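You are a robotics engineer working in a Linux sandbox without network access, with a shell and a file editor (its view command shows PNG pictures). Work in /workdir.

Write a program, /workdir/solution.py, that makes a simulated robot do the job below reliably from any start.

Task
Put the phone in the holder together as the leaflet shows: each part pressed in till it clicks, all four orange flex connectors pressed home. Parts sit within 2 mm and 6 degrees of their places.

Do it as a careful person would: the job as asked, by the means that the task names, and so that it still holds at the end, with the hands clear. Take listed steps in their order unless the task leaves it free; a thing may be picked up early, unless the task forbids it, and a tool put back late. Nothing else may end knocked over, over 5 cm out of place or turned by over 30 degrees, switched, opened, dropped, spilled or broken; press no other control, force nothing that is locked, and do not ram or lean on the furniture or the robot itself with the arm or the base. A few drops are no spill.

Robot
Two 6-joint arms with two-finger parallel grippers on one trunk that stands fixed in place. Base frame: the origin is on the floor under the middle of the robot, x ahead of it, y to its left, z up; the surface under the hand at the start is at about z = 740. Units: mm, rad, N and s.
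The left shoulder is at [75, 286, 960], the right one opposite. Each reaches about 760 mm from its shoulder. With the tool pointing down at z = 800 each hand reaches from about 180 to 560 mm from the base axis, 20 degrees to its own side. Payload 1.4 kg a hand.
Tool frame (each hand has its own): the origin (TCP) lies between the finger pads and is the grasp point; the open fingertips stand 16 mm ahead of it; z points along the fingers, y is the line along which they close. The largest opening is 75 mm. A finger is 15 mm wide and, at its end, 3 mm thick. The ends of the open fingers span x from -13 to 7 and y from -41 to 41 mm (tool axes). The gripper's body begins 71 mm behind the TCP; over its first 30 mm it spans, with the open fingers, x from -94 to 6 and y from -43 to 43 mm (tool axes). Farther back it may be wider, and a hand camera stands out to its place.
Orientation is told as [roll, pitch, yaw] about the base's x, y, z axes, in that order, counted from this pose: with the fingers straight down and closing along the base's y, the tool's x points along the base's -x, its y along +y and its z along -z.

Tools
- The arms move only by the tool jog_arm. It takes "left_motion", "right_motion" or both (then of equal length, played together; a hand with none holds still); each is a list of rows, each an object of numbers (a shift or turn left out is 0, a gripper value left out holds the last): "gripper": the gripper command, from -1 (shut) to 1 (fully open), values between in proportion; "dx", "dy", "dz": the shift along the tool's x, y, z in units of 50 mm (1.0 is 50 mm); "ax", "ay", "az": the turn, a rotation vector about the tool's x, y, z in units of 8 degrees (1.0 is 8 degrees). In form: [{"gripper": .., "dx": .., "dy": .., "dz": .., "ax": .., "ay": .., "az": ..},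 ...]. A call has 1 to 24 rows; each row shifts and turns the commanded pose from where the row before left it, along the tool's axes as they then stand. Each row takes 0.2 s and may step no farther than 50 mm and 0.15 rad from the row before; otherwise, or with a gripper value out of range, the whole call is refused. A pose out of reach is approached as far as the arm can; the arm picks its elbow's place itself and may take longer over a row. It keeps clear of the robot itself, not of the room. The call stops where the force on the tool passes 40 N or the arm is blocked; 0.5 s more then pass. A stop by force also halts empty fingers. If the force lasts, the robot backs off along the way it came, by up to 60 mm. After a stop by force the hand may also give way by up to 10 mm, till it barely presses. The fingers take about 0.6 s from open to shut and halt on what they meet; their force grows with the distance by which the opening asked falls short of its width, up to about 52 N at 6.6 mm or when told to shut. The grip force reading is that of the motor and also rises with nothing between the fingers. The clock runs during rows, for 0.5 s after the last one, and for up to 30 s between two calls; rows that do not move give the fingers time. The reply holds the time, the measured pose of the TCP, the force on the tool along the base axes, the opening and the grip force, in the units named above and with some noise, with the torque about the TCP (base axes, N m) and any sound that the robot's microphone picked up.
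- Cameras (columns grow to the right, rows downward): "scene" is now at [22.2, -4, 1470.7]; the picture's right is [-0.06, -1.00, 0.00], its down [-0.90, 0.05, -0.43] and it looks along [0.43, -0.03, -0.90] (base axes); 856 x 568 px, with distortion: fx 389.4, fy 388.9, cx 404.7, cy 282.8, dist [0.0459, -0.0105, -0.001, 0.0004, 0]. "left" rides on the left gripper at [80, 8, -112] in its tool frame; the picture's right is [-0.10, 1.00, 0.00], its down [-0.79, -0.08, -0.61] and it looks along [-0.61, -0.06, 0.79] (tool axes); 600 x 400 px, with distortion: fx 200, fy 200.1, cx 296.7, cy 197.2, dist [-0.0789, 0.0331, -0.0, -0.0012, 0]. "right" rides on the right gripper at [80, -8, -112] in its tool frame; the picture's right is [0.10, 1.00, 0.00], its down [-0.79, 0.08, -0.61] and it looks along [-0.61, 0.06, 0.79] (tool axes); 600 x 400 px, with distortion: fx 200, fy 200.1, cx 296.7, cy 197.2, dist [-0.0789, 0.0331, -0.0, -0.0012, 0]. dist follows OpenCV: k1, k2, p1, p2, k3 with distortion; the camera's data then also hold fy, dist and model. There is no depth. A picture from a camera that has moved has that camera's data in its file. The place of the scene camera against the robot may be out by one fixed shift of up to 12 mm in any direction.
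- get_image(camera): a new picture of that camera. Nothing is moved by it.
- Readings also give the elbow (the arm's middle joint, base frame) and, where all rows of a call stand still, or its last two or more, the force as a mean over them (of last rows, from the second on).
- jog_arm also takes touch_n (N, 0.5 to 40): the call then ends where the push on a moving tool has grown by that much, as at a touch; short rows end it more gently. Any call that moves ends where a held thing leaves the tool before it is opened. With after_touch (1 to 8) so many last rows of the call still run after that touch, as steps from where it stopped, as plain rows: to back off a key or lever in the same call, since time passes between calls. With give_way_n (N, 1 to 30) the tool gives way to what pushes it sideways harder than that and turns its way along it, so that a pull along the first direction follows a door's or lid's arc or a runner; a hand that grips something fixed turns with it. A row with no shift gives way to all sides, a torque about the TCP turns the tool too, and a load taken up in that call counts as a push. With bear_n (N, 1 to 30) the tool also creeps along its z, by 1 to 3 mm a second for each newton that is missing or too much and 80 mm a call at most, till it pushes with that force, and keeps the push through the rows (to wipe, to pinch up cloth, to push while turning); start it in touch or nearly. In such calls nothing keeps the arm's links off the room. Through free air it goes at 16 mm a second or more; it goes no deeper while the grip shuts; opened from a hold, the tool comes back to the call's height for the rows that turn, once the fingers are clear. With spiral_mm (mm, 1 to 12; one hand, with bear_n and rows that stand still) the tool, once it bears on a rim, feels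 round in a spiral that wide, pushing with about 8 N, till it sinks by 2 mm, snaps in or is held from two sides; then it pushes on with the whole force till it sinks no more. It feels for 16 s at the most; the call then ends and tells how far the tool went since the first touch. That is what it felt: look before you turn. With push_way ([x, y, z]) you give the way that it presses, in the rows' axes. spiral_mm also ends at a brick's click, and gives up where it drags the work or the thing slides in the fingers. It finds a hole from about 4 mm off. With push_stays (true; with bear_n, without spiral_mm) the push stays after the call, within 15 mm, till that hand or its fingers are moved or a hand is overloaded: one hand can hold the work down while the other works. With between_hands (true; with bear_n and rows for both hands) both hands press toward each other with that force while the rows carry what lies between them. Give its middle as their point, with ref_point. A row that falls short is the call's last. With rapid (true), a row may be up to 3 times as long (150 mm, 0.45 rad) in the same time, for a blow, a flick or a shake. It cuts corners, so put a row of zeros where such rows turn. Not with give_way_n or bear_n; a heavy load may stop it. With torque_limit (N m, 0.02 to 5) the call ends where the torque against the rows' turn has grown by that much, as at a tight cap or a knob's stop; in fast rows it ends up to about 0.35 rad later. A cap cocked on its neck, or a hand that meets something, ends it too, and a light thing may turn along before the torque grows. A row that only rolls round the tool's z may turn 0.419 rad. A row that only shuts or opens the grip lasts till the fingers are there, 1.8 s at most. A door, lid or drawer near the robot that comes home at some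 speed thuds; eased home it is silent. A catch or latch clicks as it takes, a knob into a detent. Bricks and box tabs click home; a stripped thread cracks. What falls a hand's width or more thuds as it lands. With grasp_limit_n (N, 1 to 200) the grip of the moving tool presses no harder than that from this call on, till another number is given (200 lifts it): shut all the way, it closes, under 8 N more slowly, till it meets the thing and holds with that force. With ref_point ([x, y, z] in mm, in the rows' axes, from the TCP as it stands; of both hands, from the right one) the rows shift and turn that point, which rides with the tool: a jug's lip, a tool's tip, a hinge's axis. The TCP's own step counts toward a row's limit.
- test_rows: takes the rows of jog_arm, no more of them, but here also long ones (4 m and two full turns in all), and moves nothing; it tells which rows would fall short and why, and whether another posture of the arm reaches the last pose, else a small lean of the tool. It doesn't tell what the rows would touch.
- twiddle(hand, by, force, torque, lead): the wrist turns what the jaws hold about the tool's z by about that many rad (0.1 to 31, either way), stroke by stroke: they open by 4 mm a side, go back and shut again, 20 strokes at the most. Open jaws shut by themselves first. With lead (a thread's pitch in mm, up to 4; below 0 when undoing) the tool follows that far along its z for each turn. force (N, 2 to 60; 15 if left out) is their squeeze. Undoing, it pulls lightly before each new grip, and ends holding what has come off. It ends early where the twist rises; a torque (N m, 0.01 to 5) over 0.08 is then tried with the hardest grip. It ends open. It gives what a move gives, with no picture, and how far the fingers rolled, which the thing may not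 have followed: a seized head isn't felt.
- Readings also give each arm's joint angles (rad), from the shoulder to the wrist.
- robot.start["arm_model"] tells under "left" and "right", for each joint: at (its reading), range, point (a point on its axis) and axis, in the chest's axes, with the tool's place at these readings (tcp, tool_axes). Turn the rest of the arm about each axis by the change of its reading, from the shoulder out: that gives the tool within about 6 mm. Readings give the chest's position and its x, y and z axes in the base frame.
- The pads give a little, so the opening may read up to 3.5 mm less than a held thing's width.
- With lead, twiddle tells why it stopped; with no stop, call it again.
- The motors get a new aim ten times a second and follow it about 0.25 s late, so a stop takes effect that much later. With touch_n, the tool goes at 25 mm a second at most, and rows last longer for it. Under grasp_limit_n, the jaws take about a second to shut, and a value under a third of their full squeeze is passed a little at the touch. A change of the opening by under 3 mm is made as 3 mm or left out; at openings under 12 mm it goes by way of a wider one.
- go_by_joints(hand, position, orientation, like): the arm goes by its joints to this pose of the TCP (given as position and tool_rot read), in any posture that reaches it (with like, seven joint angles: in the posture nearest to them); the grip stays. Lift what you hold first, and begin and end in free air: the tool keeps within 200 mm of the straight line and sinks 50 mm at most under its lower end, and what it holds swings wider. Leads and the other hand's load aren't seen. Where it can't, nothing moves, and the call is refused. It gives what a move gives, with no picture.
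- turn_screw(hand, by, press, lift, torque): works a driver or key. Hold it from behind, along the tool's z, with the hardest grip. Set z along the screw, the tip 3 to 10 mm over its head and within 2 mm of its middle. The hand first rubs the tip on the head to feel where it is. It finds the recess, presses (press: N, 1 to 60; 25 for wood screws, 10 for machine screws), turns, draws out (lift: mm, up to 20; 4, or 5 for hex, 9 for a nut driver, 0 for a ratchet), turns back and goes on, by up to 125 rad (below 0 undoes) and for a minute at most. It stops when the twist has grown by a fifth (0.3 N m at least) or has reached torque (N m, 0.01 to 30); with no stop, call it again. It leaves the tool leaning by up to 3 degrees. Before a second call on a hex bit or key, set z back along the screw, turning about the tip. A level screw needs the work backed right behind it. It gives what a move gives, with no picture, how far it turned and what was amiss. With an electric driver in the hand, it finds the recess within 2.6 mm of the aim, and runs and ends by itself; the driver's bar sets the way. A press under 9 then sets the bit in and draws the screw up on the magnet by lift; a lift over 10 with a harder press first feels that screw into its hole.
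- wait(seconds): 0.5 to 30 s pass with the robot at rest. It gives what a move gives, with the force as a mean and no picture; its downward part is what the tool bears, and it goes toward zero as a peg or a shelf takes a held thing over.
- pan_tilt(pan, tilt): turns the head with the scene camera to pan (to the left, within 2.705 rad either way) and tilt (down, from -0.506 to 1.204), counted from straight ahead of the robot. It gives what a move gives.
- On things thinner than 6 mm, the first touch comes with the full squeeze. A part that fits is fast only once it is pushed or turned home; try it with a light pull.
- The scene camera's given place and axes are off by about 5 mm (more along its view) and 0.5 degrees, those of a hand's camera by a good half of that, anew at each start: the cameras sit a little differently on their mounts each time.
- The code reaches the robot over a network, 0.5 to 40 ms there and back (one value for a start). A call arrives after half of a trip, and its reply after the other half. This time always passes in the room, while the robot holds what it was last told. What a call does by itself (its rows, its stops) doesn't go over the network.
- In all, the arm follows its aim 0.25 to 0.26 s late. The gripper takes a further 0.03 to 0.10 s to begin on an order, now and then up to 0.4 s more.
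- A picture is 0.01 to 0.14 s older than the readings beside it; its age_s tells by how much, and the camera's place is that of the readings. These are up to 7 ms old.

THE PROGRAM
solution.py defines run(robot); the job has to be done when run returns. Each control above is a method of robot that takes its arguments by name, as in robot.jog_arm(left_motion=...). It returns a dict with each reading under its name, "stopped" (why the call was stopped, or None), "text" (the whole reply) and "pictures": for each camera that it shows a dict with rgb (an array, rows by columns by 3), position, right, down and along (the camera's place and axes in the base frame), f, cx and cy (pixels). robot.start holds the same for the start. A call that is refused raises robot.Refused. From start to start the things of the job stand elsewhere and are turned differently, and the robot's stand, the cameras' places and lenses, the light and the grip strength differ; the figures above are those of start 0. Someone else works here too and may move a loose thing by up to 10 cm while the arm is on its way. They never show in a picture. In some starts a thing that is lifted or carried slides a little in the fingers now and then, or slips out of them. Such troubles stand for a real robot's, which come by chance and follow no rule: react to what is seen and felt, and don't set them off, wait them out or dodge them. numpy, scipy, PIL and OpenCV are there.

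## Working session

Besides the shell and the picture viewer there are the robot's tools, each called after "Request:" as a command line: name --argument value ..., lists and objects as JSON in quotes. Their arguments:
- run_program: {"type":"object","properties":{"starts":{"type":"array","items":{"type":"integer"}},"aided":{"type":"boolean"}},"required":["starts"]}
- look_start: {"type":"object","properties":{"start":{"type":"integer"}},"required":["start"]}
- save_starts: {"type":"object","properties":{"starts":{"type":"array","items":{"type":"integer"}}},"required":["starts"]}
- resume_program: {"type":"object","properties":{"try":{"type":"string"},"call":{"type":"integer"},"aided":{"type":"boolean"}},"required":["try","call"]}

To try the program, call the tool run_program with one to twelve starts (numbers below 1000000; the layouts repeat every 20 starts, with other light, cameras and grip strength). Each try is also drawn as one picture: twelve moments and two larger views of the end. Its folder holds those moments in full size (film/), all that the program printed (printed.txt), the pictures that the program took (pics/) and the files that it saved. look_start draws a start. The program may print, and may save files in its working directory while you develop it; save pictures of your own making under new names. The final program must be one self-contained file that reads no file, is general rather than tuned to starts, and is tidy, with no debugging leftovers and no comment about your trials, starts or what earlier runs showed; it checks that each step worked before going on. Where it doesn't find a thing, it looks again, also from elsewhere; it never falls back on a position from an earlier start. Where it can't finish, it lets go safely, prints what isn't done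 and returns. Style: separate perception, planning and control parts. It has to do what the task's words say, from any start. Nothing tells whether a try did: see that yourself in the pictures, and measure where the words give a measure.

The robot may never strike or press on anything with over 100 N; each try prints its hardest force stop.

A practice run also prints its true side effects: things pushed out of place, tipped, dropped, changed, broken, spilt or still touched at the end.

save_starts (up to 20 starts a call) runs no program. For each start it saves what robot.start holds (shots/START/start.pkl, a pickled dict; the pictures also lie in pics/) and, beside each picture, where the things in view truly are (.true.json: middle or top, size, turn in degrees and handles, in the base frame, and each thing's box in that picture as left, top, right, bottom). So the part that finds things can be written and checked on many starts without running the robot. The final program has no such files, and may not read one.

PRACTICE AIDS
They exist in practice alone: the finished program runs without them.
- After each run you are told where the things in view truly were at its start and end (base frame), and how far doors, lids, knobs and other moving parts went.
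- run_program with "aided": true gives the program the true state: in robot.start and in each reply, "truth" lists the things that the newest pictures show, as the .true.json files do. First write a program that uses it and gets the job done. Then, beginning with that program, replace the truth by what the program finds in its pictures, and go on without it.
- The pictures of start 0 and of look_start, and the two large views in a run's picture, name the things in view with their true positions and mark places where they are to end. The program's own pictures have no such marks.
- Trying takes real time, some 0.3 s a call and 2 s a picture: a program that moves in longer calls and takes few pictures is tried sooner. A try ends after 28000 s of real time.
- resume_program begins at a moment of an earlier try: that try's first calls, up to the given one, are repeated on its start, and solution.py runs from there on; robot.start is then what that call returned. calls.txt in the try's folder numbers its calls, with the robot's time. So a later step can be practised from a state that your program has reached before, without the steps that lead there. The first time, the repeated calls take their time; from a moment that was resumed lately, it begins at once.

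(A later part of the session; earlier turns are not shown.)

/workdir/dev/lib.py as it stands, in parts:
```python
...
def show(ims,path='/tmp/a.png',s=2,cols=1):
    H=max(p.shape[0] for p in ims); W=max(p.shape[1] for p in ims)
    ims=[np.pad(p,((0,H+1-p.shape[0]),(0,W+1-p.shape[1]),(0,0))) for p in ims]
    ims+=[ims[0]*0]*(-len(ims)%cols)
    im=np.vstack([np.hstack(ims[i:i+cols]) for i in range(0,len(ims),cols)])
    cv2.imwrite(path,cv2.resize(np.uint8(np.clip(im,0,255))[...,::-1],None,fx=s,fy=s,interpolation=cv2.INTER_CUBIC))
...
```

View /tmp/a.png

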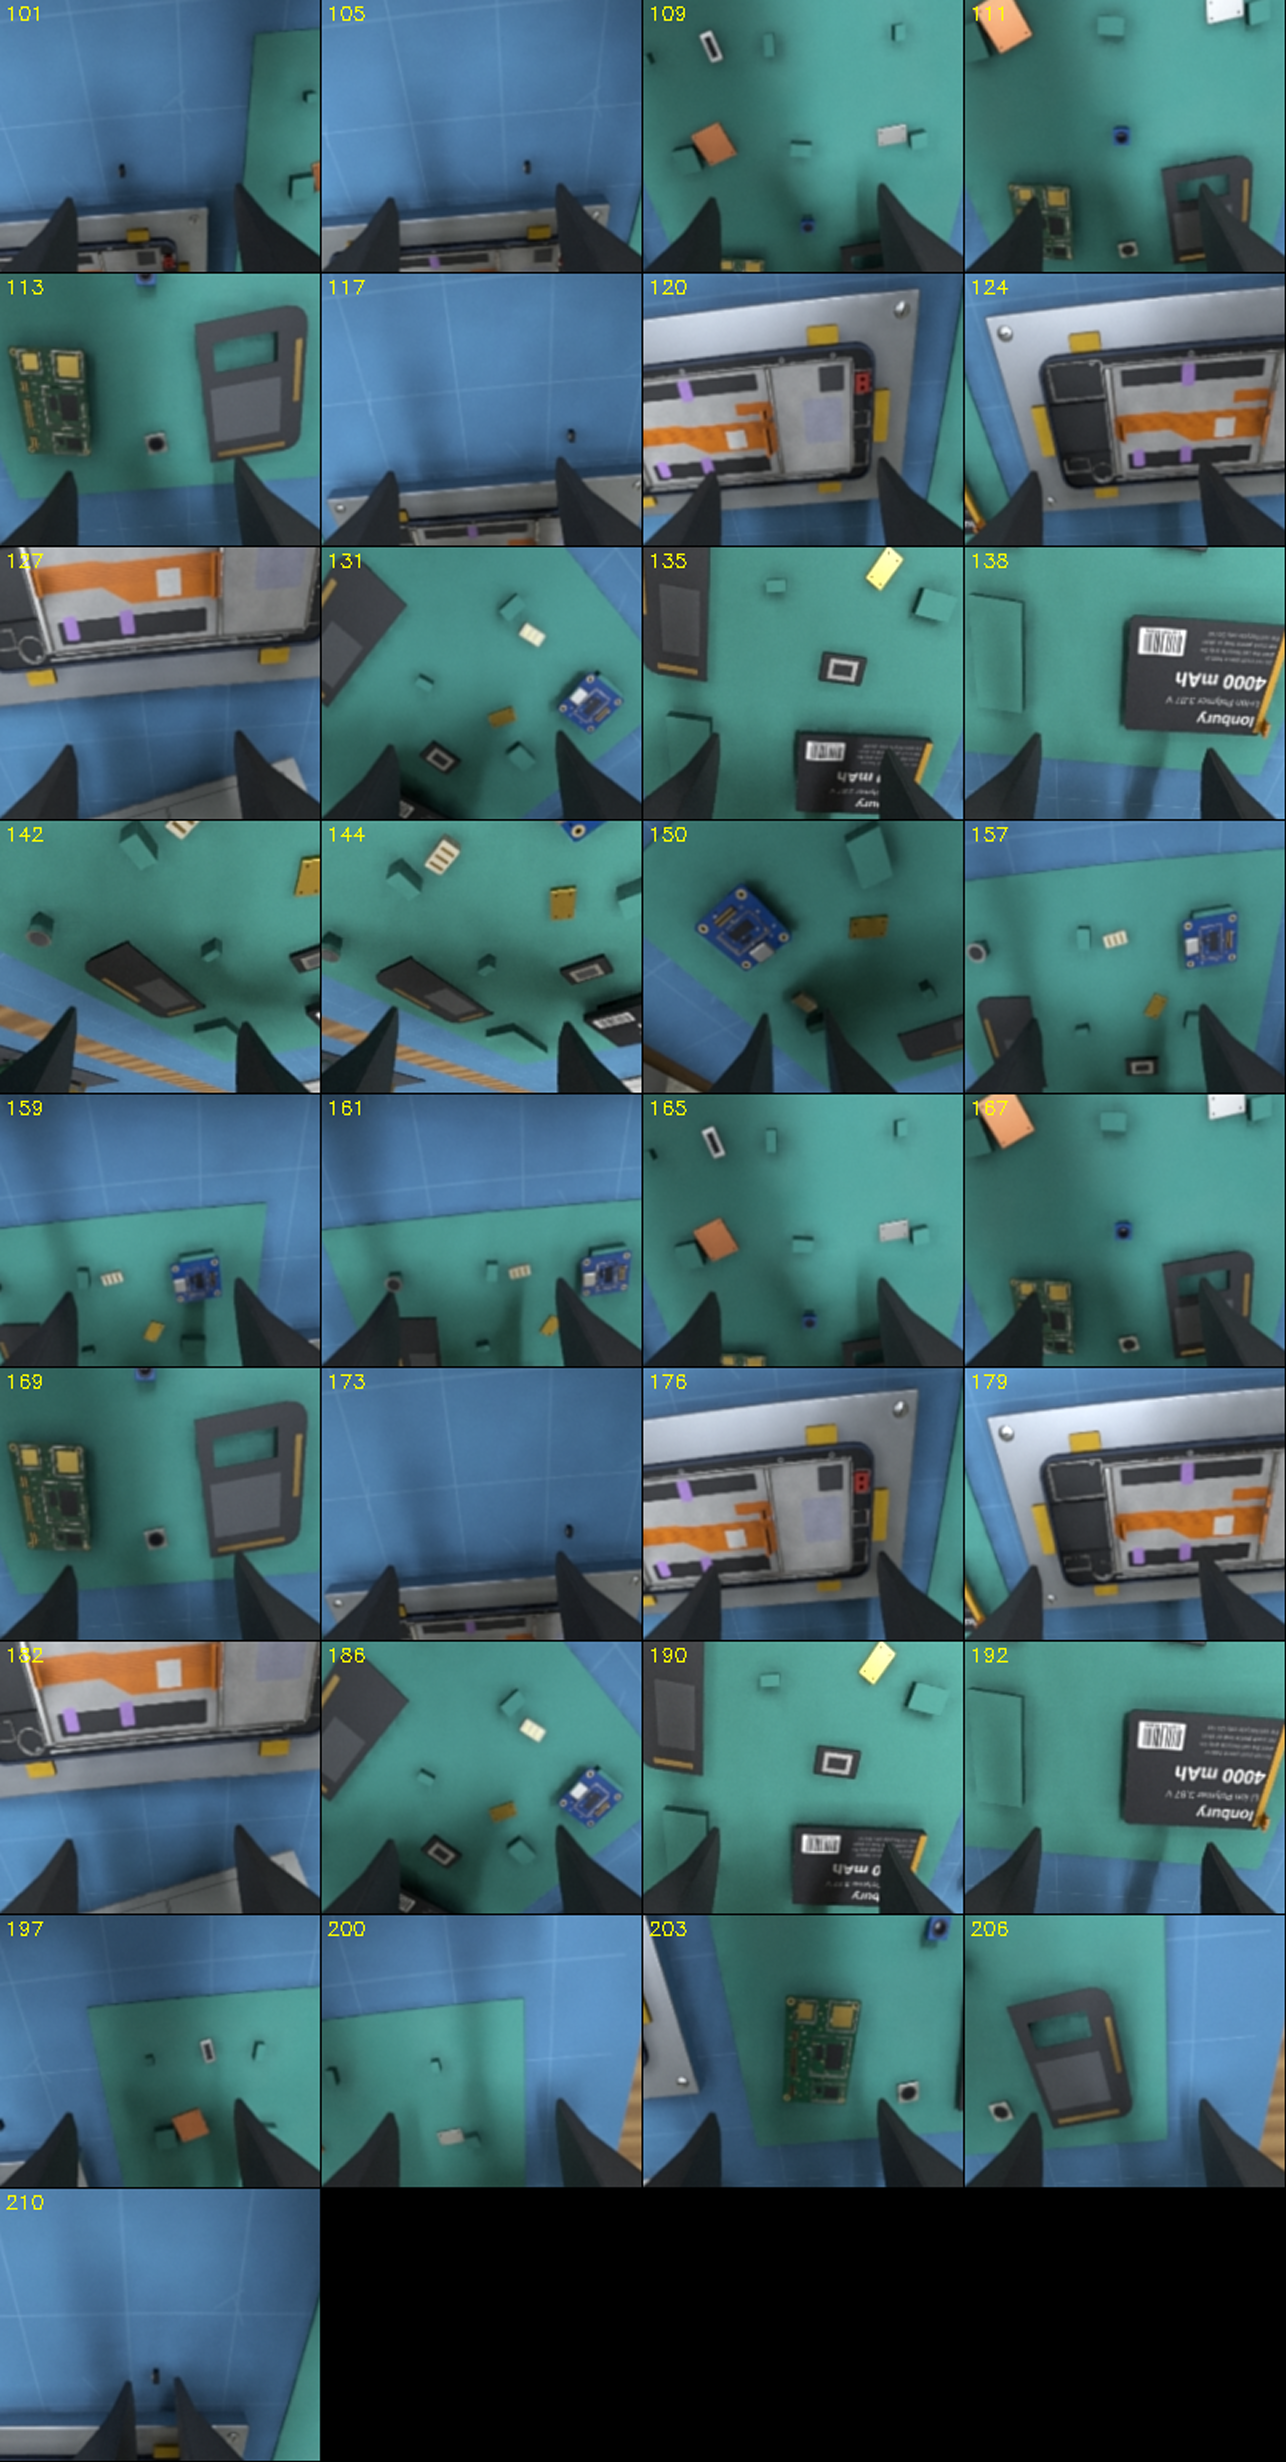

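View /tmp/b.png

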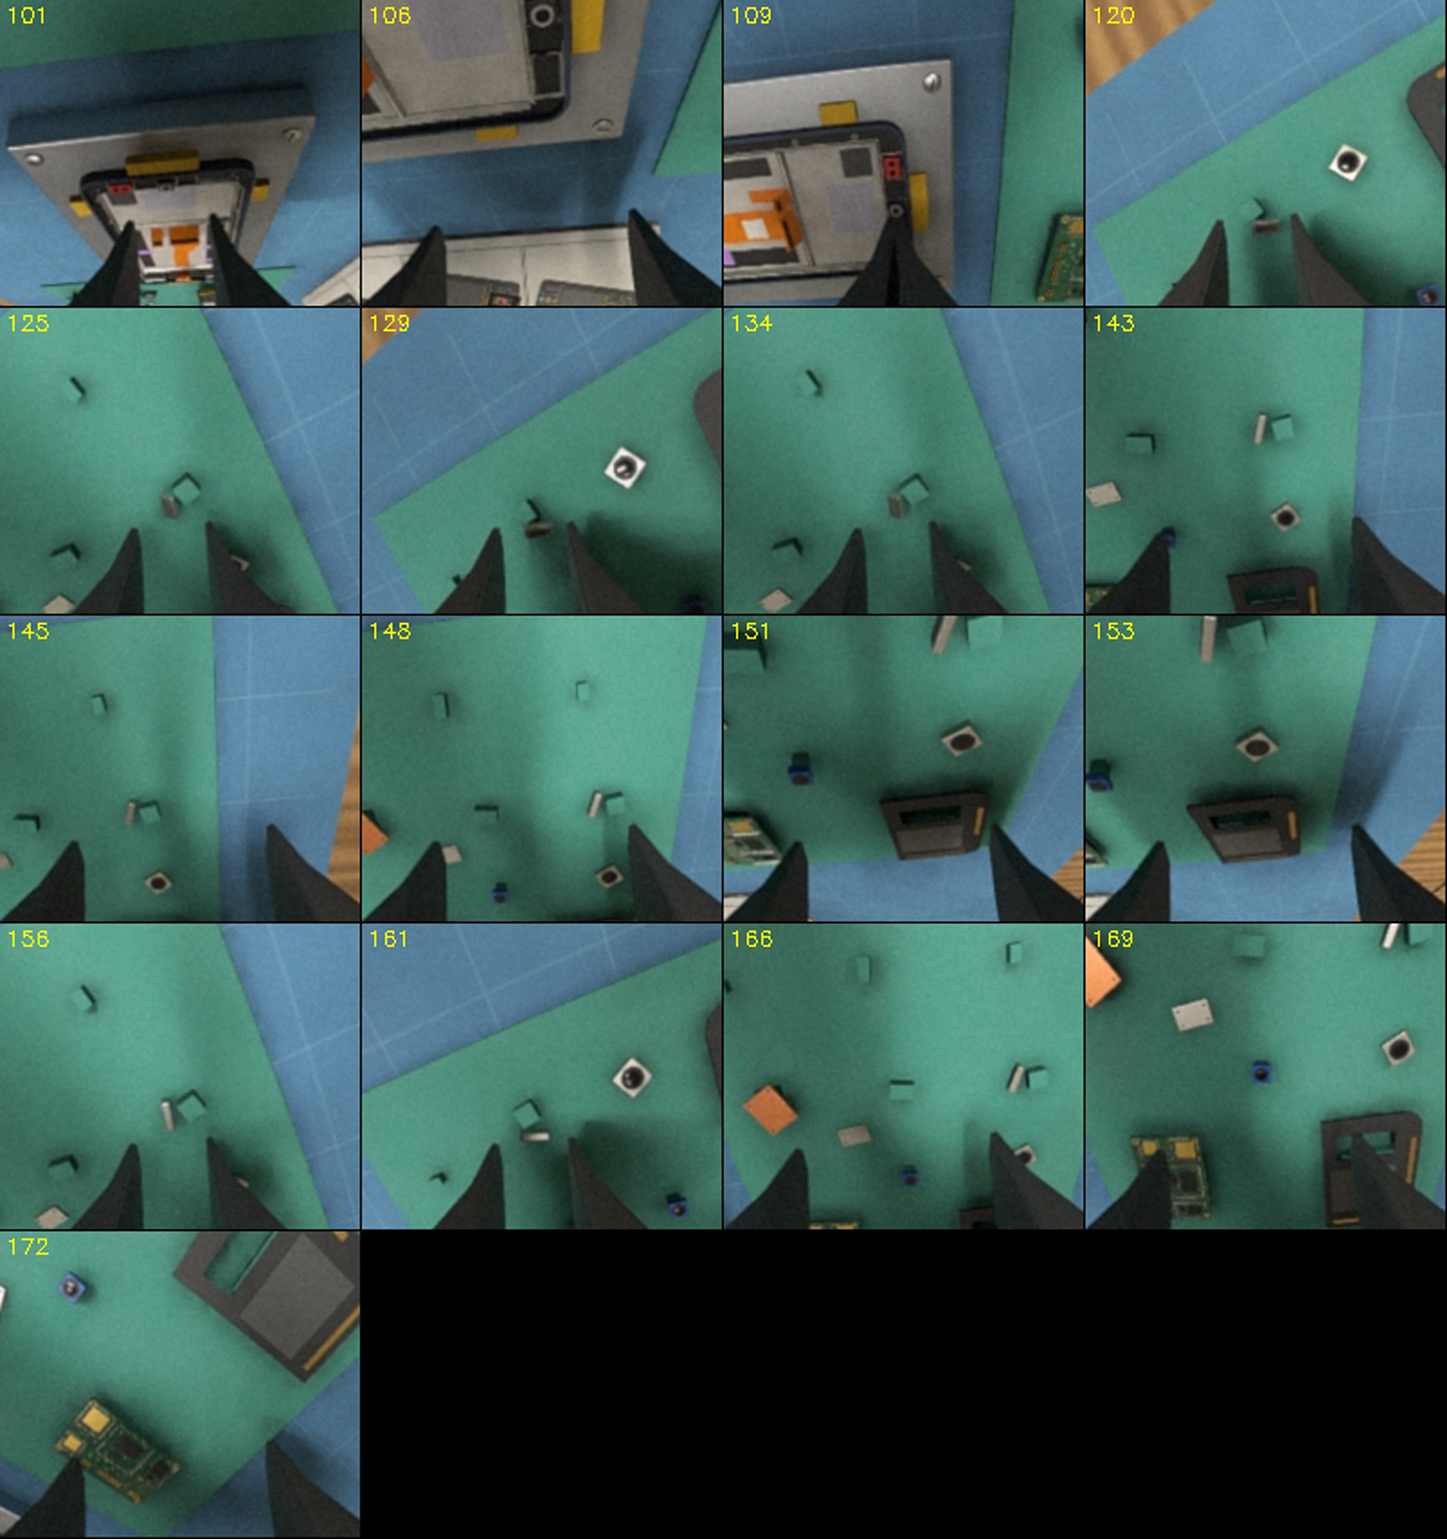

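```bash
cd /workdir/dev && cat > v4.py <<'E'
from lib import *
from PIL import Image
run=sys.argv[1]; ims=[]
for k in sys.argv[3:]:
    f=glob.glob(f'/workdir/runs/{run}/pics/{int(k):03d}_*.png')[0]
    im=np.array(Image.open(f).convert('RGB'))[110:210,240:360].copy(); cv2.putText(im,str(k),(3,12),0,0.35,(255,255,0)); ims.append(im)
show(ims,s=2.6,cols=6,path=sys.argv[2])
E
python v4.py 051_start703 /tmp/a.png 77 81 88 99 210 218 220 223 226 228 232 239 249 255 257 260 315 320 327 332 338 340 382 387 393 400 402 511 516 521;  python v4.py 051_start711 /tmp/b.png 212 216 220 224 230 274 278 284 288 293 295 299 302 304 309 311 324 327 330 333 335 338 343 345
```

```text
(no output)
```

View /tmp/a.png

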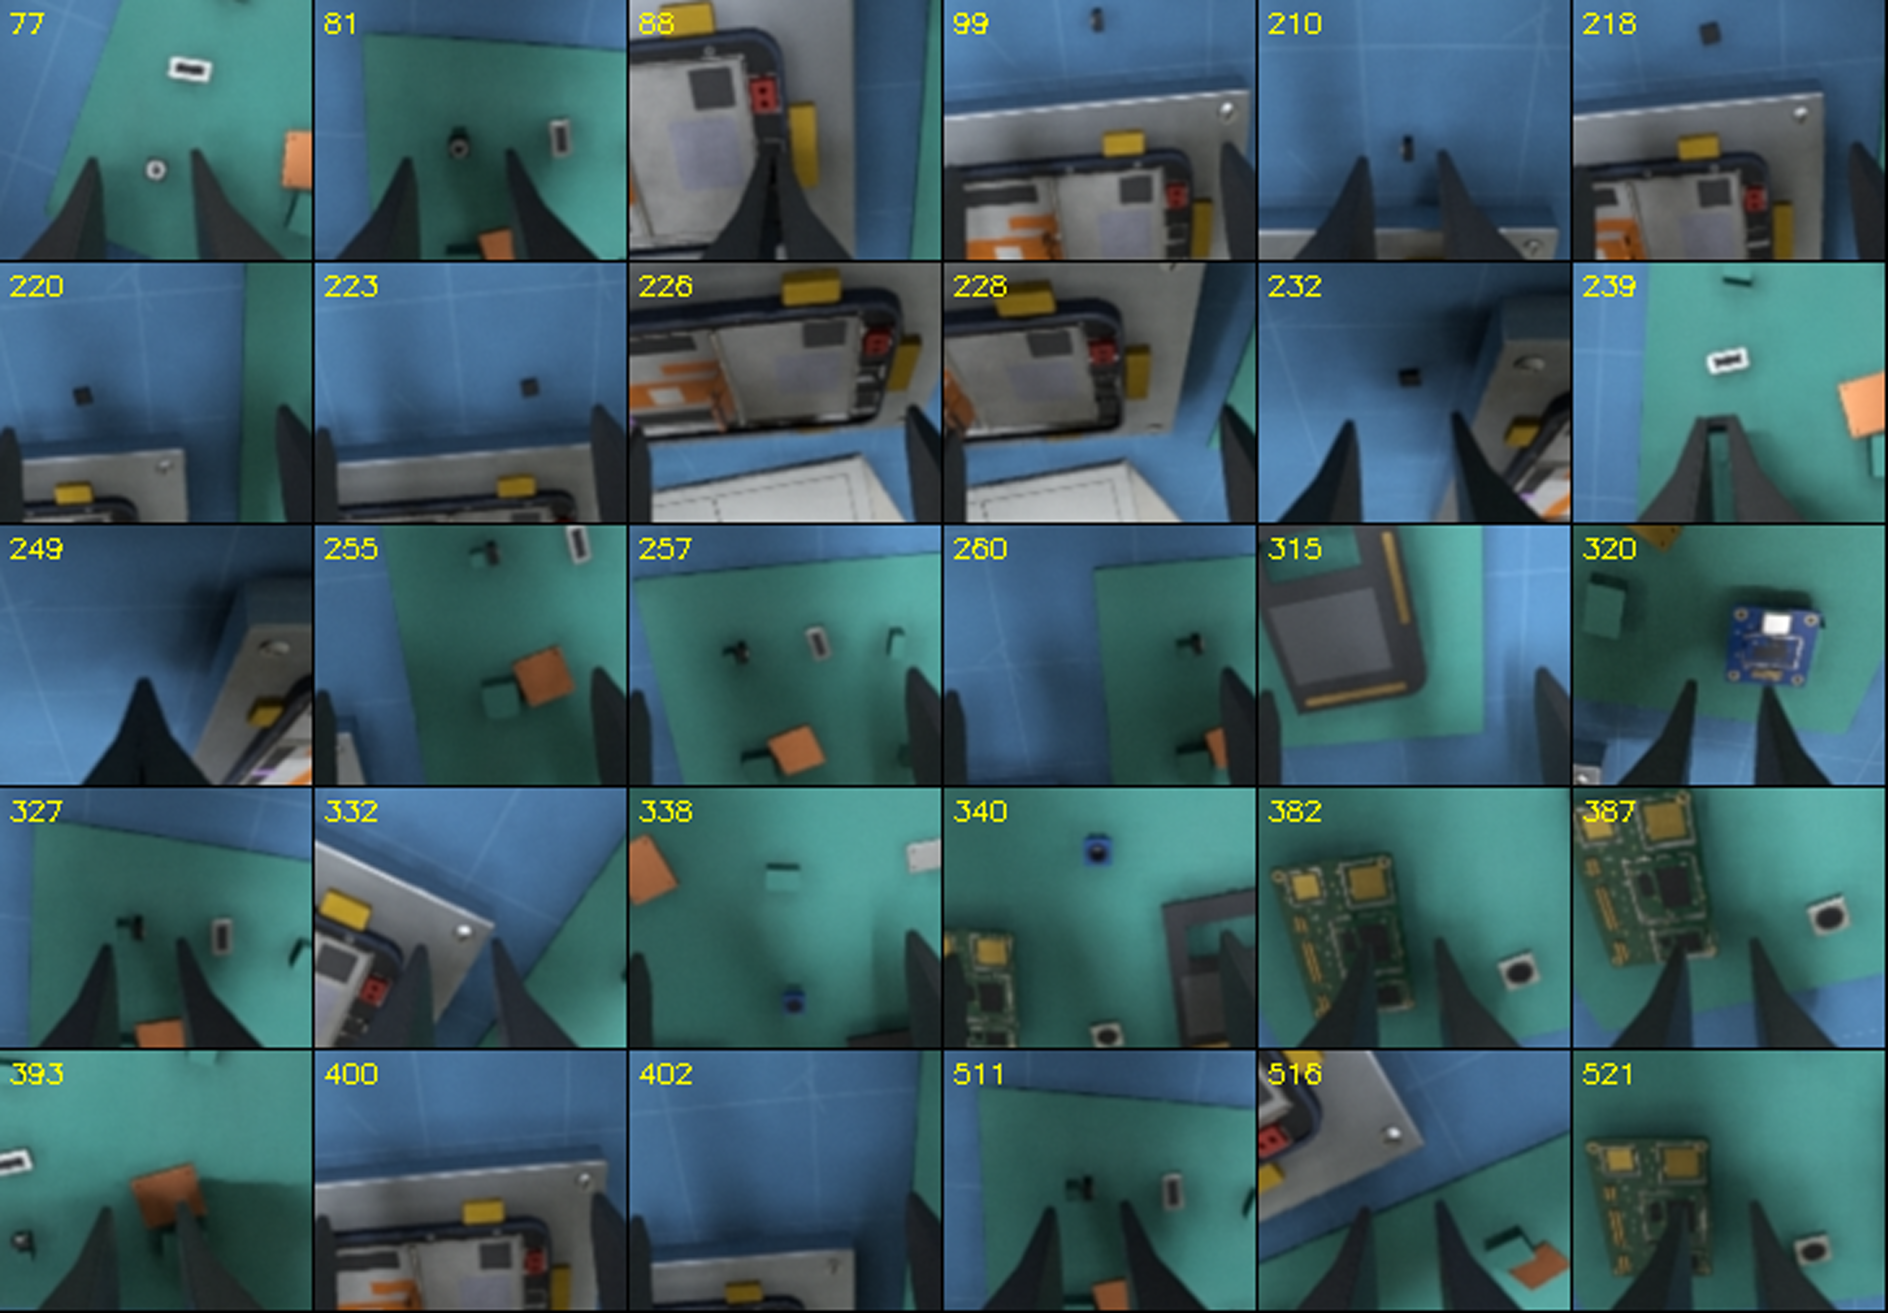

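View /tmp/b.png

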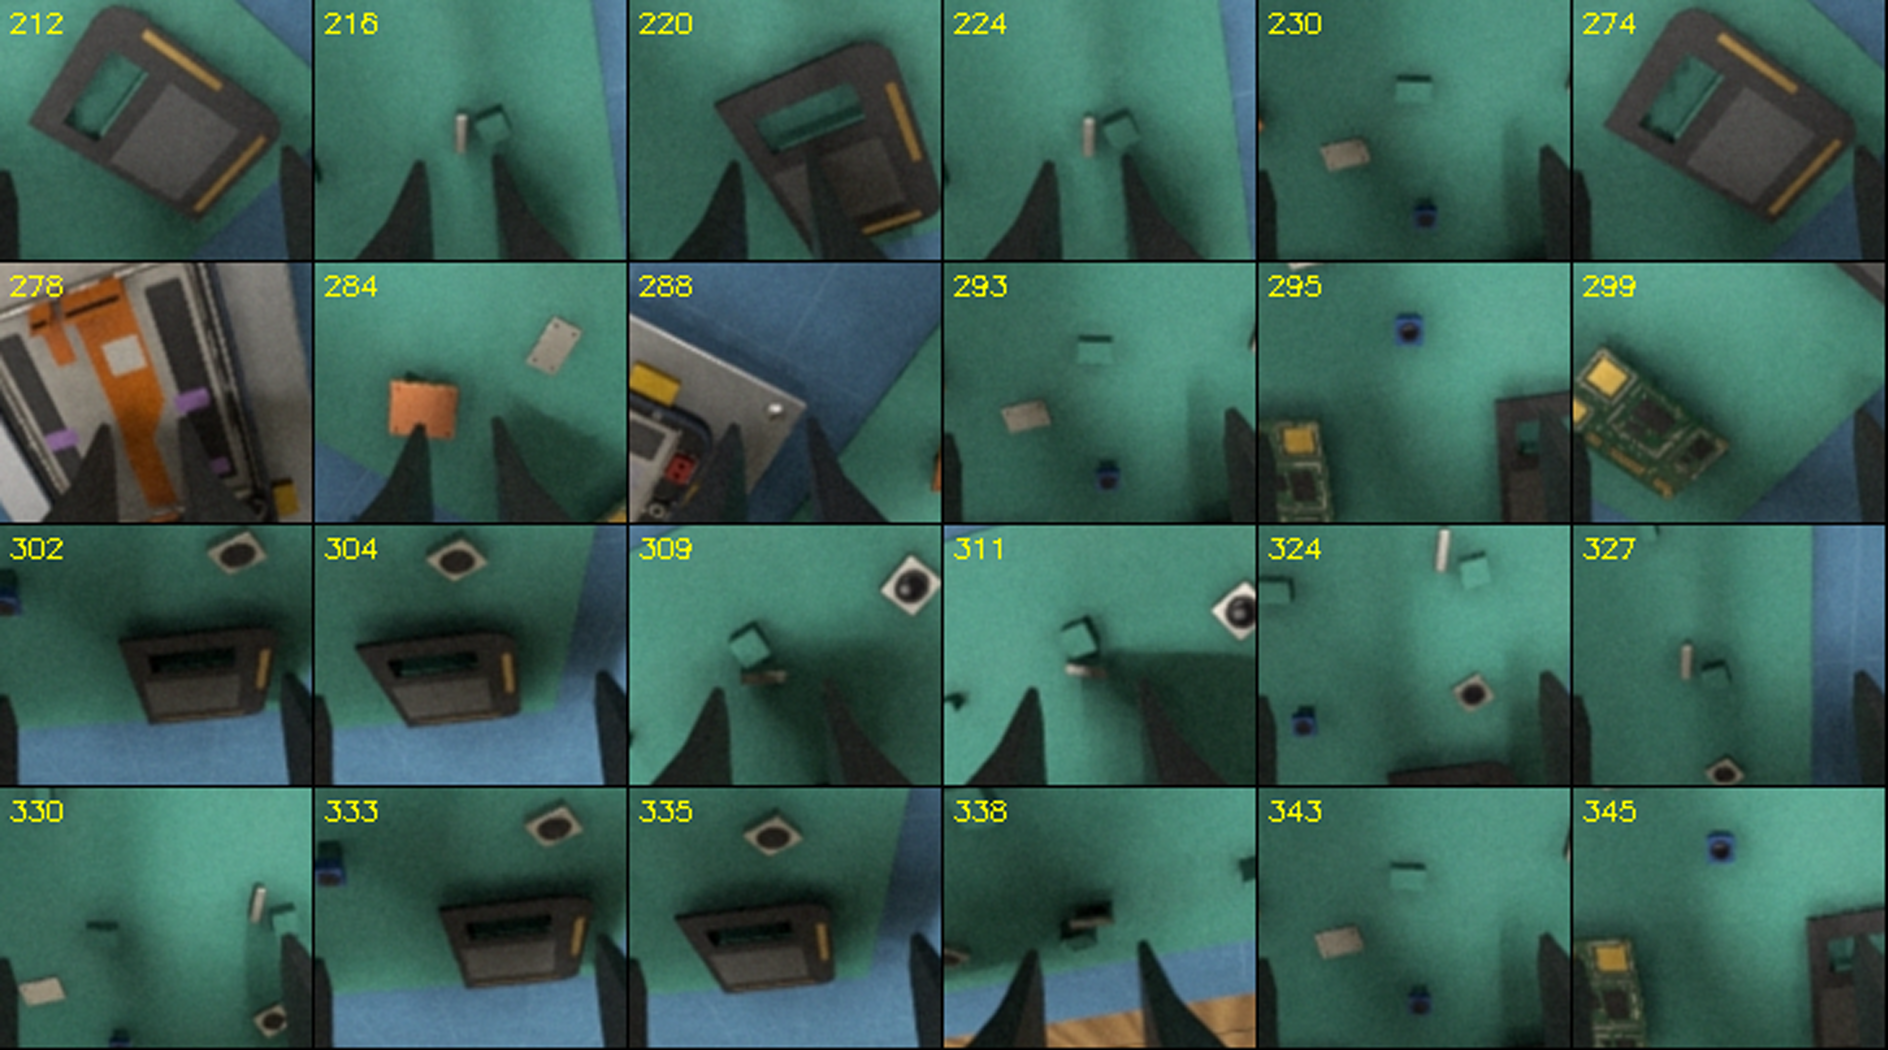

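```bash
cd /workdir && cat dev/x2.py && cat dev/x7.py && cat dev/ed.py && grep -n "upside_down\|\.turned\|\.stance\|\.round\b\|\.turns\|\.thickness" src/*.py | cut -c1-170; for r in 051_start703 051_start711; do grep -n get_image runs/$r/calls.txt | awk -F: '{print $1}' > /tmp/g.txt; ls runs/$r/pics/*.png | sed 's/.*pics.//; s/.png//' | tail -n +4 | paste - /tmp/g.txt | sed -n 15,70p | tr '\t\n' ': '; echo; done
```

```text
import pickle, time
LOG=[]; PICS=[]; EV=[]
LAYOUTS=[(376,0),(526,100),(376,100),(476,-50),(426,100),(376,150),(426,50),(376,-50),(476,0),(476,100),(476,50)]
def f1(a,n=1):
    if isinstance(a,(np.ndarray,float,np.floating)): return str(np.round(np.asarray(a,float),n).tolist()).replace(', ',' ').replace('.0 ',' ').replace('-0 ','0 ').replace('.0]',']')
    return str(a)
class Spy:
    def __init__(s,r):
        s.r=r; s.start=r.start; s.Refused=r.Refused; s.truth={t['name']:t for t in r.start.get('truth',[])}; s.clock=s.tilt=0; s.fresh=set(); s.origin=(0,0); s.out=open('notes.txt','w')
    def __getattr__(s,n):
        def call(**kw):
            out=getattr(s.r,n)(**kw)
            if n=='get_image':
                s.pic=out['pictures'][kw['camera']]; s.fresh={t['name'] for t in out.get('truth') or []}
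                for t in out.get('truth') or []: s.truth[t['name']]=t
                if kw['camera']=='scene' and s.truth and s.origin==(0,0): s.origin=max(LAYOUTS,key=lambda o:sum(np.hypot(t['centre'][0]-o[0]-p[0],t['centre'][1]-o[1]-p[1])<4 for t in s.truth.values() for p in POSTS.values()))
            for t in out.get('truth') or []:
                if t['name']=='phone frame' and abs(t['tilt']-s.tilt)>0.5: s.tilt=t['tilt']; note('FRAME',t['centre'],t['tilt'],loud=True)
            s.clock=out.get('clock',s.clock)
            LOG.append((n,kw,{k:v for k,v in out.items() if k not in('pictures','text')}))
            if n!='get_image':
                extra=[l for l in out['text'].split('\n') if not l.startswith(('clock','left_','right_','chest','head','truth','left joints','right joints','heard','stops so far'))]
                if extra: note('>>',' | '.join(extra)[:200],loud=True)
                if out.get('heard') and 'snap' not in str(out['heard']): note('HEARD',out['heard'],loud=True)
            return out
        return call
def note(tag,*a,loud=False):
    line=' '.join([f'{SPY.clock:.0f} c{len(LOG)} p{len(PICS)-1}',tag,*map(f1,a)]); SPY.out.write(line+'\n'); SPY.out.flush()
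    if loud: print(line[:160])
def tr(name,at=None):
    if name not in SPY.fresh: return 'T?'
    t=SPY.truth[name]; c=np.array(t['centre'],float)-(*SPY.origin,740)
    if at is None: return f"T {c[0]:.0f} {c[1]:.0f} {c[2]:.0f} y{t.get('yaw',-90)+90} t{t.get('tilt')} {t.get('now','')}"
    p=JOB.world.parts[name]; e=c-apply(at,(0,0,p.size[2]/2))
    return f"T{f1(e)} y{57.3*wrapped(math.radians(t['yaw']+90)-yaw_of(at),2*math.pi/min(p.turns,4)):.0f} t{t['tilt']}/{57.3*tilt_of(at):.0f}"
def wrap(owner,name):
    def deco(f):
        old=getattr(owner,name) if owner else globals()[name]
        new=lambda *a,**k: f(old,*a,**k)
        setattr(owner,name,new) if owner else globals().__setitem__(name,new)
    return deco
@wrap(Calibration,'learn')
def _(old,cal,slope,surprise,noise):
    SPY.surprise=surprise; old(cal,slope,surprise,noise)
@wrap(Job,'look')
def _(old,job,arm,held=(),view=None):
    v=old(job,arm,held,view); W=job.world; v.surprise=SPY.surprise; held=[h for h in held if len(h)==8]
    PICS.append(dict(call=len(LOG),side=arm.side,pic=SPY.pic,camera=v.camera,mount=arm.mount,opening=v.opening,blur=arm.blur,joints=arm.joints,surprise=v.surprise,parts={n:p.pose for n,p in W.parts.items()},flaps={n:c.angle for n,c in W.connectors.items()},truth={n:SPY.truth[n] for n in SPY.fresh},tag=TAG[:],hold=HOLD[0] if len(held) else None))
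    if len(held): note('held',v.surprise*LEVER,tr(TAG[1],arm.tool@HOLD[0]))
    elif np.abs(v.surprise*LEVER).max()>4 and TAG[0]!='cal': note('surprise',v.surprise*LEVER)
    return v
TAG=['cal','']; HOLD=[None]
@wrap(Job,'calibrate')
def _(old,job,arm):
    h=old(job,arm); note('touch',arm.side,h,arm.force,twist_between(arm.given_mount,arm.mount)*LEVER,arm.blur)
@wrap(Job,'search')
def _(old,job,part):
    TAG[:]='search',part.name; was={n for n,p in job.world.parts.items() if p.pose is not None}; again=part.surveyed
    old(job,part)
    if part.pose is None: note('NOT FOUND',part.name,loud=True)
    else: note('search',part.name,[n[:5] for n,p in job.world.parts.items() if p.pose is not None and n not in was],part.pose[:3,3],part.upside_down,tr(part.name,part.pose),loud=again)
@wrap(None,'marks_shown')
def _(old,world,part,views):
    m=old(world,part,views); note('MARKS',part.name,f'{m:.2f}',[f'{old(world,part,[v]):.2f}' for v in views],tr(part.name,part.pose),loud=True); return m
@wrap(Job,'topple')
def _(old,job,part,spot):
    TAG[0]='pinch'; r=old(job,part,spot); note('PINCH',part.name,spot[:3,3],57*yaw_of(spot),r,tr(part.name),loud=True); return r
@wrap(Job,'lay_down')
def _(old,job,arm,part):
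    note('LAY DOWN',part.name,arm.opening,loud=True); old(job,arm,part)
@wrap(Job,'turn_over')
def _(old,job,arm,part,hold,poses):
    note('SWING',part.name,arm.side,tip_of(poses[0]),tip_of(poses[-1]),57*yaw_of(poses[0]@pose(axes=TOOL_DOWN)),poses[0][:3,2],loud=True); n=len(LOG)
    try: old(job,arm,part,hold,poses)
    finally:
        for c,k,o in LOG[n:]:
            if c!='get_image':
                t=[t for t in o.get('truth') or [] if t['name']==part.name]
                note('  sw',len(k[arm.side+'_motion']),np.array(o[arm.side+'_position']),np.array(o[arm.side+'_force']),o[arm.side+'_gripper_width'],t and (t[0]['centre'],t[0]['tilt']))
@wrap(None,'confirm')
def _(old,world,part,view):
    before=part.pose; old(world,part,view)
    if part.pose is None: note('GONE',part.name,tr(part.name,before),loud=True)
    elif part.pose is before: note('TRUSTED',part.name,tr(part.name,before),loud=True)
    else: note('hover',part.name[:8],part.pose[:3,3],twist_between(before,part.pose)[[0,1,2,5]]*(1,1,1,57),f'{evidence(world,part,part.pose,[view])[1]:.2f}',tr(part.name,part.pose))
@wrap(Job,'transfer')
def _(old,job,part):
    TAG[:]='hover',part.name; old(job,part)
@wrap(Job,'pick_up')
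def _(old,job,arm,part,grasp,lightly):
    n=len(LOG); h=HOLD[0]=old(job,arm,part,grasp,lightly); R=grasp.hold
    note('grip',arm.side[0],(h-R)[:3,3],arm.opening,grasp.width,'lean',float(np.arcsin(R[0,2])),'yaw',57*yaw_of(arm.tool@pose(axes=TOOL_DOWN)),'n',len(LOG)-n); TAG[0]='held'; return h
@wrap(Job,'observe')
def _(old,job,arm,part,*expected):
    TAG[0]='put'; old(job,arm,part,*expected); expected=expected[0]; ref=part.seat if np.linalg.norm((expected-part.seat)[:2,3])<10 else expected
    d=lambda at:np.r_[(at-ref)[:2,3],57.3*wrapped(yaw_of(at)-yaw_of(ref),2*math.pi/part.turns)]
    PICS[-1]['expected']=expected
    if part.pose is None: note('NOT THERE',part.name,d(expected),tr(part.name,ref),loud=True)
    else: note('put',part.name[:8],d(expected),d(part.pose),f'{evidence(job.world,part,part.pose,part.views)[1]:.2f}',tr(part.name,ref),len(part.views),loud=ref is not expected and off_seat(part)>1)
@wrap(Job,'press')
def _(old,job,arm,gap,sway=0):
    n=len(LOG); z=tip_of(arm.tool); old(job,arm,gap,sway); r=arm.latched
    if r and TAG[1] in JOB.world.parts:
        p=JOB.world.parts[TAG[1]]
        for t in LOG[-1][2].get('truth') or []:
            if t['name']==TAG[1]: FINAL[TAG[1]]=(np.zeros(3),57.3*wrapped(math.radians(t['yaw']+90),2*math.pi/min(4,p.turns)),t['tilt']-2)
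    note('press',TAG[1][:8],r,arm.force,z,tip_of(arm.tool)-z,arm.side[0],f'{tilt_of(arm.tool@pose(axes=TOOL_DOWN)):.2f}','n',len(LOG)-n,loud=sway and (not r or any(len(c[1].get(arm.side+'_motion',()))>8 for c in LOG[n:]))); return r
@wrap(Job,'drag')
def _(old,job,part):
    n=len(LOG); old(job,part); note('drag',part.name,len(LOG)-n,loud=True)
@wrap(Job,'plug_in')
def _(old,job,flap):
    TAG[:]='flap',flap.name; old(job,flap)
    if flap.base and SPY.truth:
        job.park(job.active); SPY.pan_tilt(pan=0,tilt=0.54); SPY.get_image(camera='scene'); report()
def report():
    for n,p in JOB.world.parts.items():
        if n in SPY.fresh and p.done:
            t=SPY.truth[n]; e=np.array(t['centre'],float)-(*SPY.origin,740)-apply(p.seat,(0,0,p.size[2]/2)); y=57.3*wrapped(math.radians(t['yaw']+90),2*math.pi/min(4,p.turns))
            FINAL[n]=(e,y,t['tilt'])
FINAL={}
@wrap(None,'flap_angle')
def _(old,world,flap,view):
    a=old(world,flap,view); note('flap',flap.name[:8],float(a),tr(flap.name),loud=a>0.2); return a
@wrap(None,'frame_shifts')
def _(old,world,view):
    s=old(world,view); t=SPY.truth.get('phone frame') if 'phone frame' in SPY.fresh else None
    if s[:,2].max()>2.4: note('SHIFTS',s[:,2].round(),s[:,:2].mean(0),t and (t['centre'],t['tilt'],t['yaw']),loud=True)
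    return s
@wrap(Job,'back_off')
def _(old,job):
    import sys
    if sys.exc_info()[1]: note('TROUBLE',sys.exc_info()[1],loud=True)
    old(job)
_init=Job.__init__
def init(job,robot):
    global JOB; JOB=job; _init(job,robot)
Job.__init__=init
_run=run
def run(robot):
    global SPY; SPY=Spy(robot); t=time.time()
    try:
        _run(SPY)
        SPY.get_image(camera='scene'); W=JOB.world; report()
        if SPY.truth: note('FINAL unseen',[n[:5] for n in W.parts if n not in FINAL],*[f'{n[:5]} {f1(e)} y{y:.0f} t{t}' for n,(e,y,t) in FINAL.items() if np.abs(e).max()>1.3 or abs(y)>2.5 or t>1],loud=True)
        print('done',sum(p.done for p in W.parts.values()),sum(c.done for c in W.connectors.values()),'clock',round(SPY.clock),'calls',len(LOG),'pics',len(PICS),'real',round(time.time()-t),'cpu',round(time.process_time()))
    finally:
        LOG.append(('origin',{},{'origin':SPY.origin})); pickle.dump((LOG,PICS),open('log.pkl','wb'))
RNG=np.random.default_rng()
def tilt_now(name):
    t=[t for t in LOG[-1][2].get('truth') or [] if t['name']==name]
    return (t[0]['tilt'],t[0]['centre'][2]) if t else (-1,-1)
def assemble(job):
    job.get_bearings(); t0=time.time()
    for name,budget in (("selfie camera",230),("tin shield",420),("earpiece",560),("vibration motor",760)):
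        part=job.world.parts[name]
        while time.time()-t0<budget:
            try:
                if part.pose is None:
                    if part.surveyed and part.grips: break
                    job.search(part)
                    if part.pose is None: break
                part.grips=[]; part.misses=[]
                plan,relief=job.hover_over(part); arm,g=plan.arm,plan.grasp; tool=part.pose@inverse(g.hold); part.grips=[tool]
                for k in RNG.permutation(3).tolist()+RNG.permutation(3).tolist():
                    e=arm.approach(raised(tool,1.5),tolerance=1.3,opening=g.opening)
                    arm.push_on(max(0.5,1.9+e[2])+(0.8 if k==2 else 0)); b=tilt_now(name); h=((inverse(arm.tool)@part.pose)-g.hold)[:3,3]
                    if b[0]>30: raise StopIteration
                    if k==1: arm.grip(0,6.0)
                    m=tilt_now(name)
                    arm.grip(0); a=tilt_now(name); op=arm.opening; f=LOG[-1][2][arm.side+'_gripper_force']; r=None
                    if op>g.width-0.25: arm.grip(g.opening); r0=tilt_now(name); arm.grip(0); r=(r0[0],tilt_now(name)[0],arm.opening)
                    note('EXP',name[:4],k,'before',b[0],'mid',m[0],'after',a[0],'dz',round(a[1]-b[1],1),'give',round(g.width-op,1),'f',f,'lean',g.lean,'h',h,'redo',r)
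                    ok=arm.holds(g.width); arm.grip(g.opening); arm.leave()
                    if not ok: raise StopIteration
            except Trouble: job.back_off()
            except StopIteration: job.back_off(); part.pose=None; break
        job.back_off()
Job.assemble=assemble
def sub(p,a,b):
    p='/workdir/src/'+p if '/' not in p else p; s=open(p).read(); assert a in s,(p,a); open(p,'w').write(s.replace(a,b))
def cut(p,a,b,new):
    p='/workdir/src/'+p if '/' not in p else p; s=open(p).read(); i=s.index(a); j=s.index(b,i+1) if b else len(s); open(p,'w').write(s[:i]+new+s[j:])
src/b_render.py:171:    for k in shown[np.argsort(levels[shown].round(3), kind="stable")]:
src/d_arm.py:270:            raise Trouble(f"the {self.side} arm cannot reach {tip_of(goal).round()}")
src/d_arm.py:297:        raise Trouble(f"the {self.side} hand does not get to {tip_of(goal).round()}")
src/e_world.py:13:        self.name, self.base, self.seat_on_base, self.turns = name, base, pose(seat), turns
src/e_world.py:15:        self.round, self.faint = name in ROUND, name in FAINT
src/e_world.py:20:        self.thickness = SHAPES[name][0][-1 if len(SHAPES[name][0]) == 4 else 6]
src/e_world.py:21:        self.turned = pose((0, 0, high[2]), rotation((0, math.pi, 0)))
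src/e_world.py:22:        self.upside_down = self.side_in_doubt = False
src/e_world.py:28:        grid = grid[np.linalg.norm(grid, axis=1) < (1.01 if self.round else 2)]
src/e_world.py:43:        return self.turned if self.upside_down else pose()
src/e_world.py:48:        return self.size[2] if self.upside_down else self.thickness
src/e_world.py:106:        return [Body(part.dull_mesh if dull else part.mesh, at @ part.stance)] + flaps
src/e_world.py:198:    if part.round or part.faint and start[2, 3] > FLOOR - 1:
src/f_find.py:72:    radius, period = np.linalg.norm(part.size[:2]) / 2, 2 * math.pi / part.turns
src/f_find.py:73:    half, body = math.ceil(radius / scale) + 1, Body(Mesh(SHAPES[part.name], 0.85), part.stance)
src/f_find.py:74:    count = 1 if part.round else math.ceil(period / min(0.4, 2 * scale / radius))
src/f_find.py:118:    size, period = np.linalg.norm(part.size[:2]), 2 * math.pi / part.turns
src/f_find.py:119:    yaws = [0.0] if part.round else np.arange(0, period - 0.1, math.pi / 6)
src/f_find.py:267:        part.upside_down = not part.upside_down
src/f_find.py:269:        part.upside_down ^= part.pose is None
src/f_find.py:326:                              for stance in (pose(), part.turned))
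src/g_plan.py:76:    offsets = [] if part.round else [(share, False) for share in (0.3, 0.6) if share * reach <= 8]
src/g_plan.py:78:        offsets.append((0.6 if part.round else 1 + 1.5 / reach, True))
src/g_plan.py:91:    for turn in np.linspace(0, 2 * math.pi, 12 if part.round else 4, endpoint=False):
src/g_plan.py:135:            key = (arm.side, tool[:3, :3].round(2).tobytes(), tool is release, target[:2, 3].tobytes())
src/g_plan.py:145:    period, seat = 2 * math.pi / part.turns, raised(part.seat, CATCH)
src/g_plan.py:147:    return [(seat @ flat_pose(0, 0, 0, (nearest + k) * period), OTHER_WAY_ROUND * (k > 0)) for k in range(part.turns)]
src/g_plan.py:152:    turn = abs(wrapped(yaw_of(part.pose) - yaw_of(part.seat), 2 * math.pi / part.turns))
src/g_plan.py:255:    if part.upside_down:
src/g_plan.py:260:    if best and (part.upside_down or best.cost < RELAY_COST + 2):
src/g_plan.py:297:        raise Trouble(f"no hand can press at {np.round(spot)}")
src/g_plan.py:335:        raise Trouble(f"no hand can look at {np.round(spot)}")
src/h_job.py:149:        part.upside_down = marks_shown(self.world, part, views) < MARKED - 0.05 * part.sweeps
src/h_job.py:174:            elif arm.holds_flat(part.thickness):
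src/h_job.py:216:        if arm.holds_flat(part.thickness) and not at_frame_wall(tip_of(arm.tool)):
src/h_job.py:238:        part.upside_down = False
src/h_job.py:366:                elif part.upside_down:
053_left:44 061_left:50 067_left:55 077_left:63 081_left:66 088_left:72 099_left:81 101_left:83 105_left:86 109_left:89 111_left:91 113_left:93 117_left:96 120_left:99 124_left:102 127_left:105 131_left:108 135_right:112 138_right:114 142_right:117 144_right:119 150_left:124 157_left:130 159_left:132 161_left:134 165_left:137 167_left:139 169_left:141 173_left:144 176_left:147 179_left:150 182_left:153 186_left:156 190_right:160 192_right:162 197_left:166 200_left:169 203_left:172 206_left:175 210_left:178 218_left:186 220_left:188 223_left:191 226_left:193 228_left:195 232_left:199 239_left:206 249_left:215 255_left:221 257_left:223 260_left:226 263_left:228 266_left:231 269_left:234 274_left:239 276_left:241 
054_left:43 062_left:49 073_left:58 084_left:67 091_left:73 101_left:81 106_left:85 109_left:88 120_left:97 125_left:101 129_left:105 134_left:109 143_left:117 145_left:119 148_left:122 151_left:124 153_left:126 156_left:129 161_left:133 166_left:138 169_left:140 172_left:143 176_left:146 179_left:149 182_left:152 186_left:155 191_right:159 193_right:161 197_right:165 202_left:169 205_left:172 208_left:175 212_left:178 216_left:181 220_left:185 224_left:189 230_left:195 233_left:197 236_left:200 240_left:203 243_left:206 246_left:209 249_left:212 254_right:216 256_right:218 260_right:222 265_left:226 268_left:229 271_left:232 274_left:235 278_left:238 284_left:244 288_left:248 293_left:253 295_left:255 299_left:258 
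```

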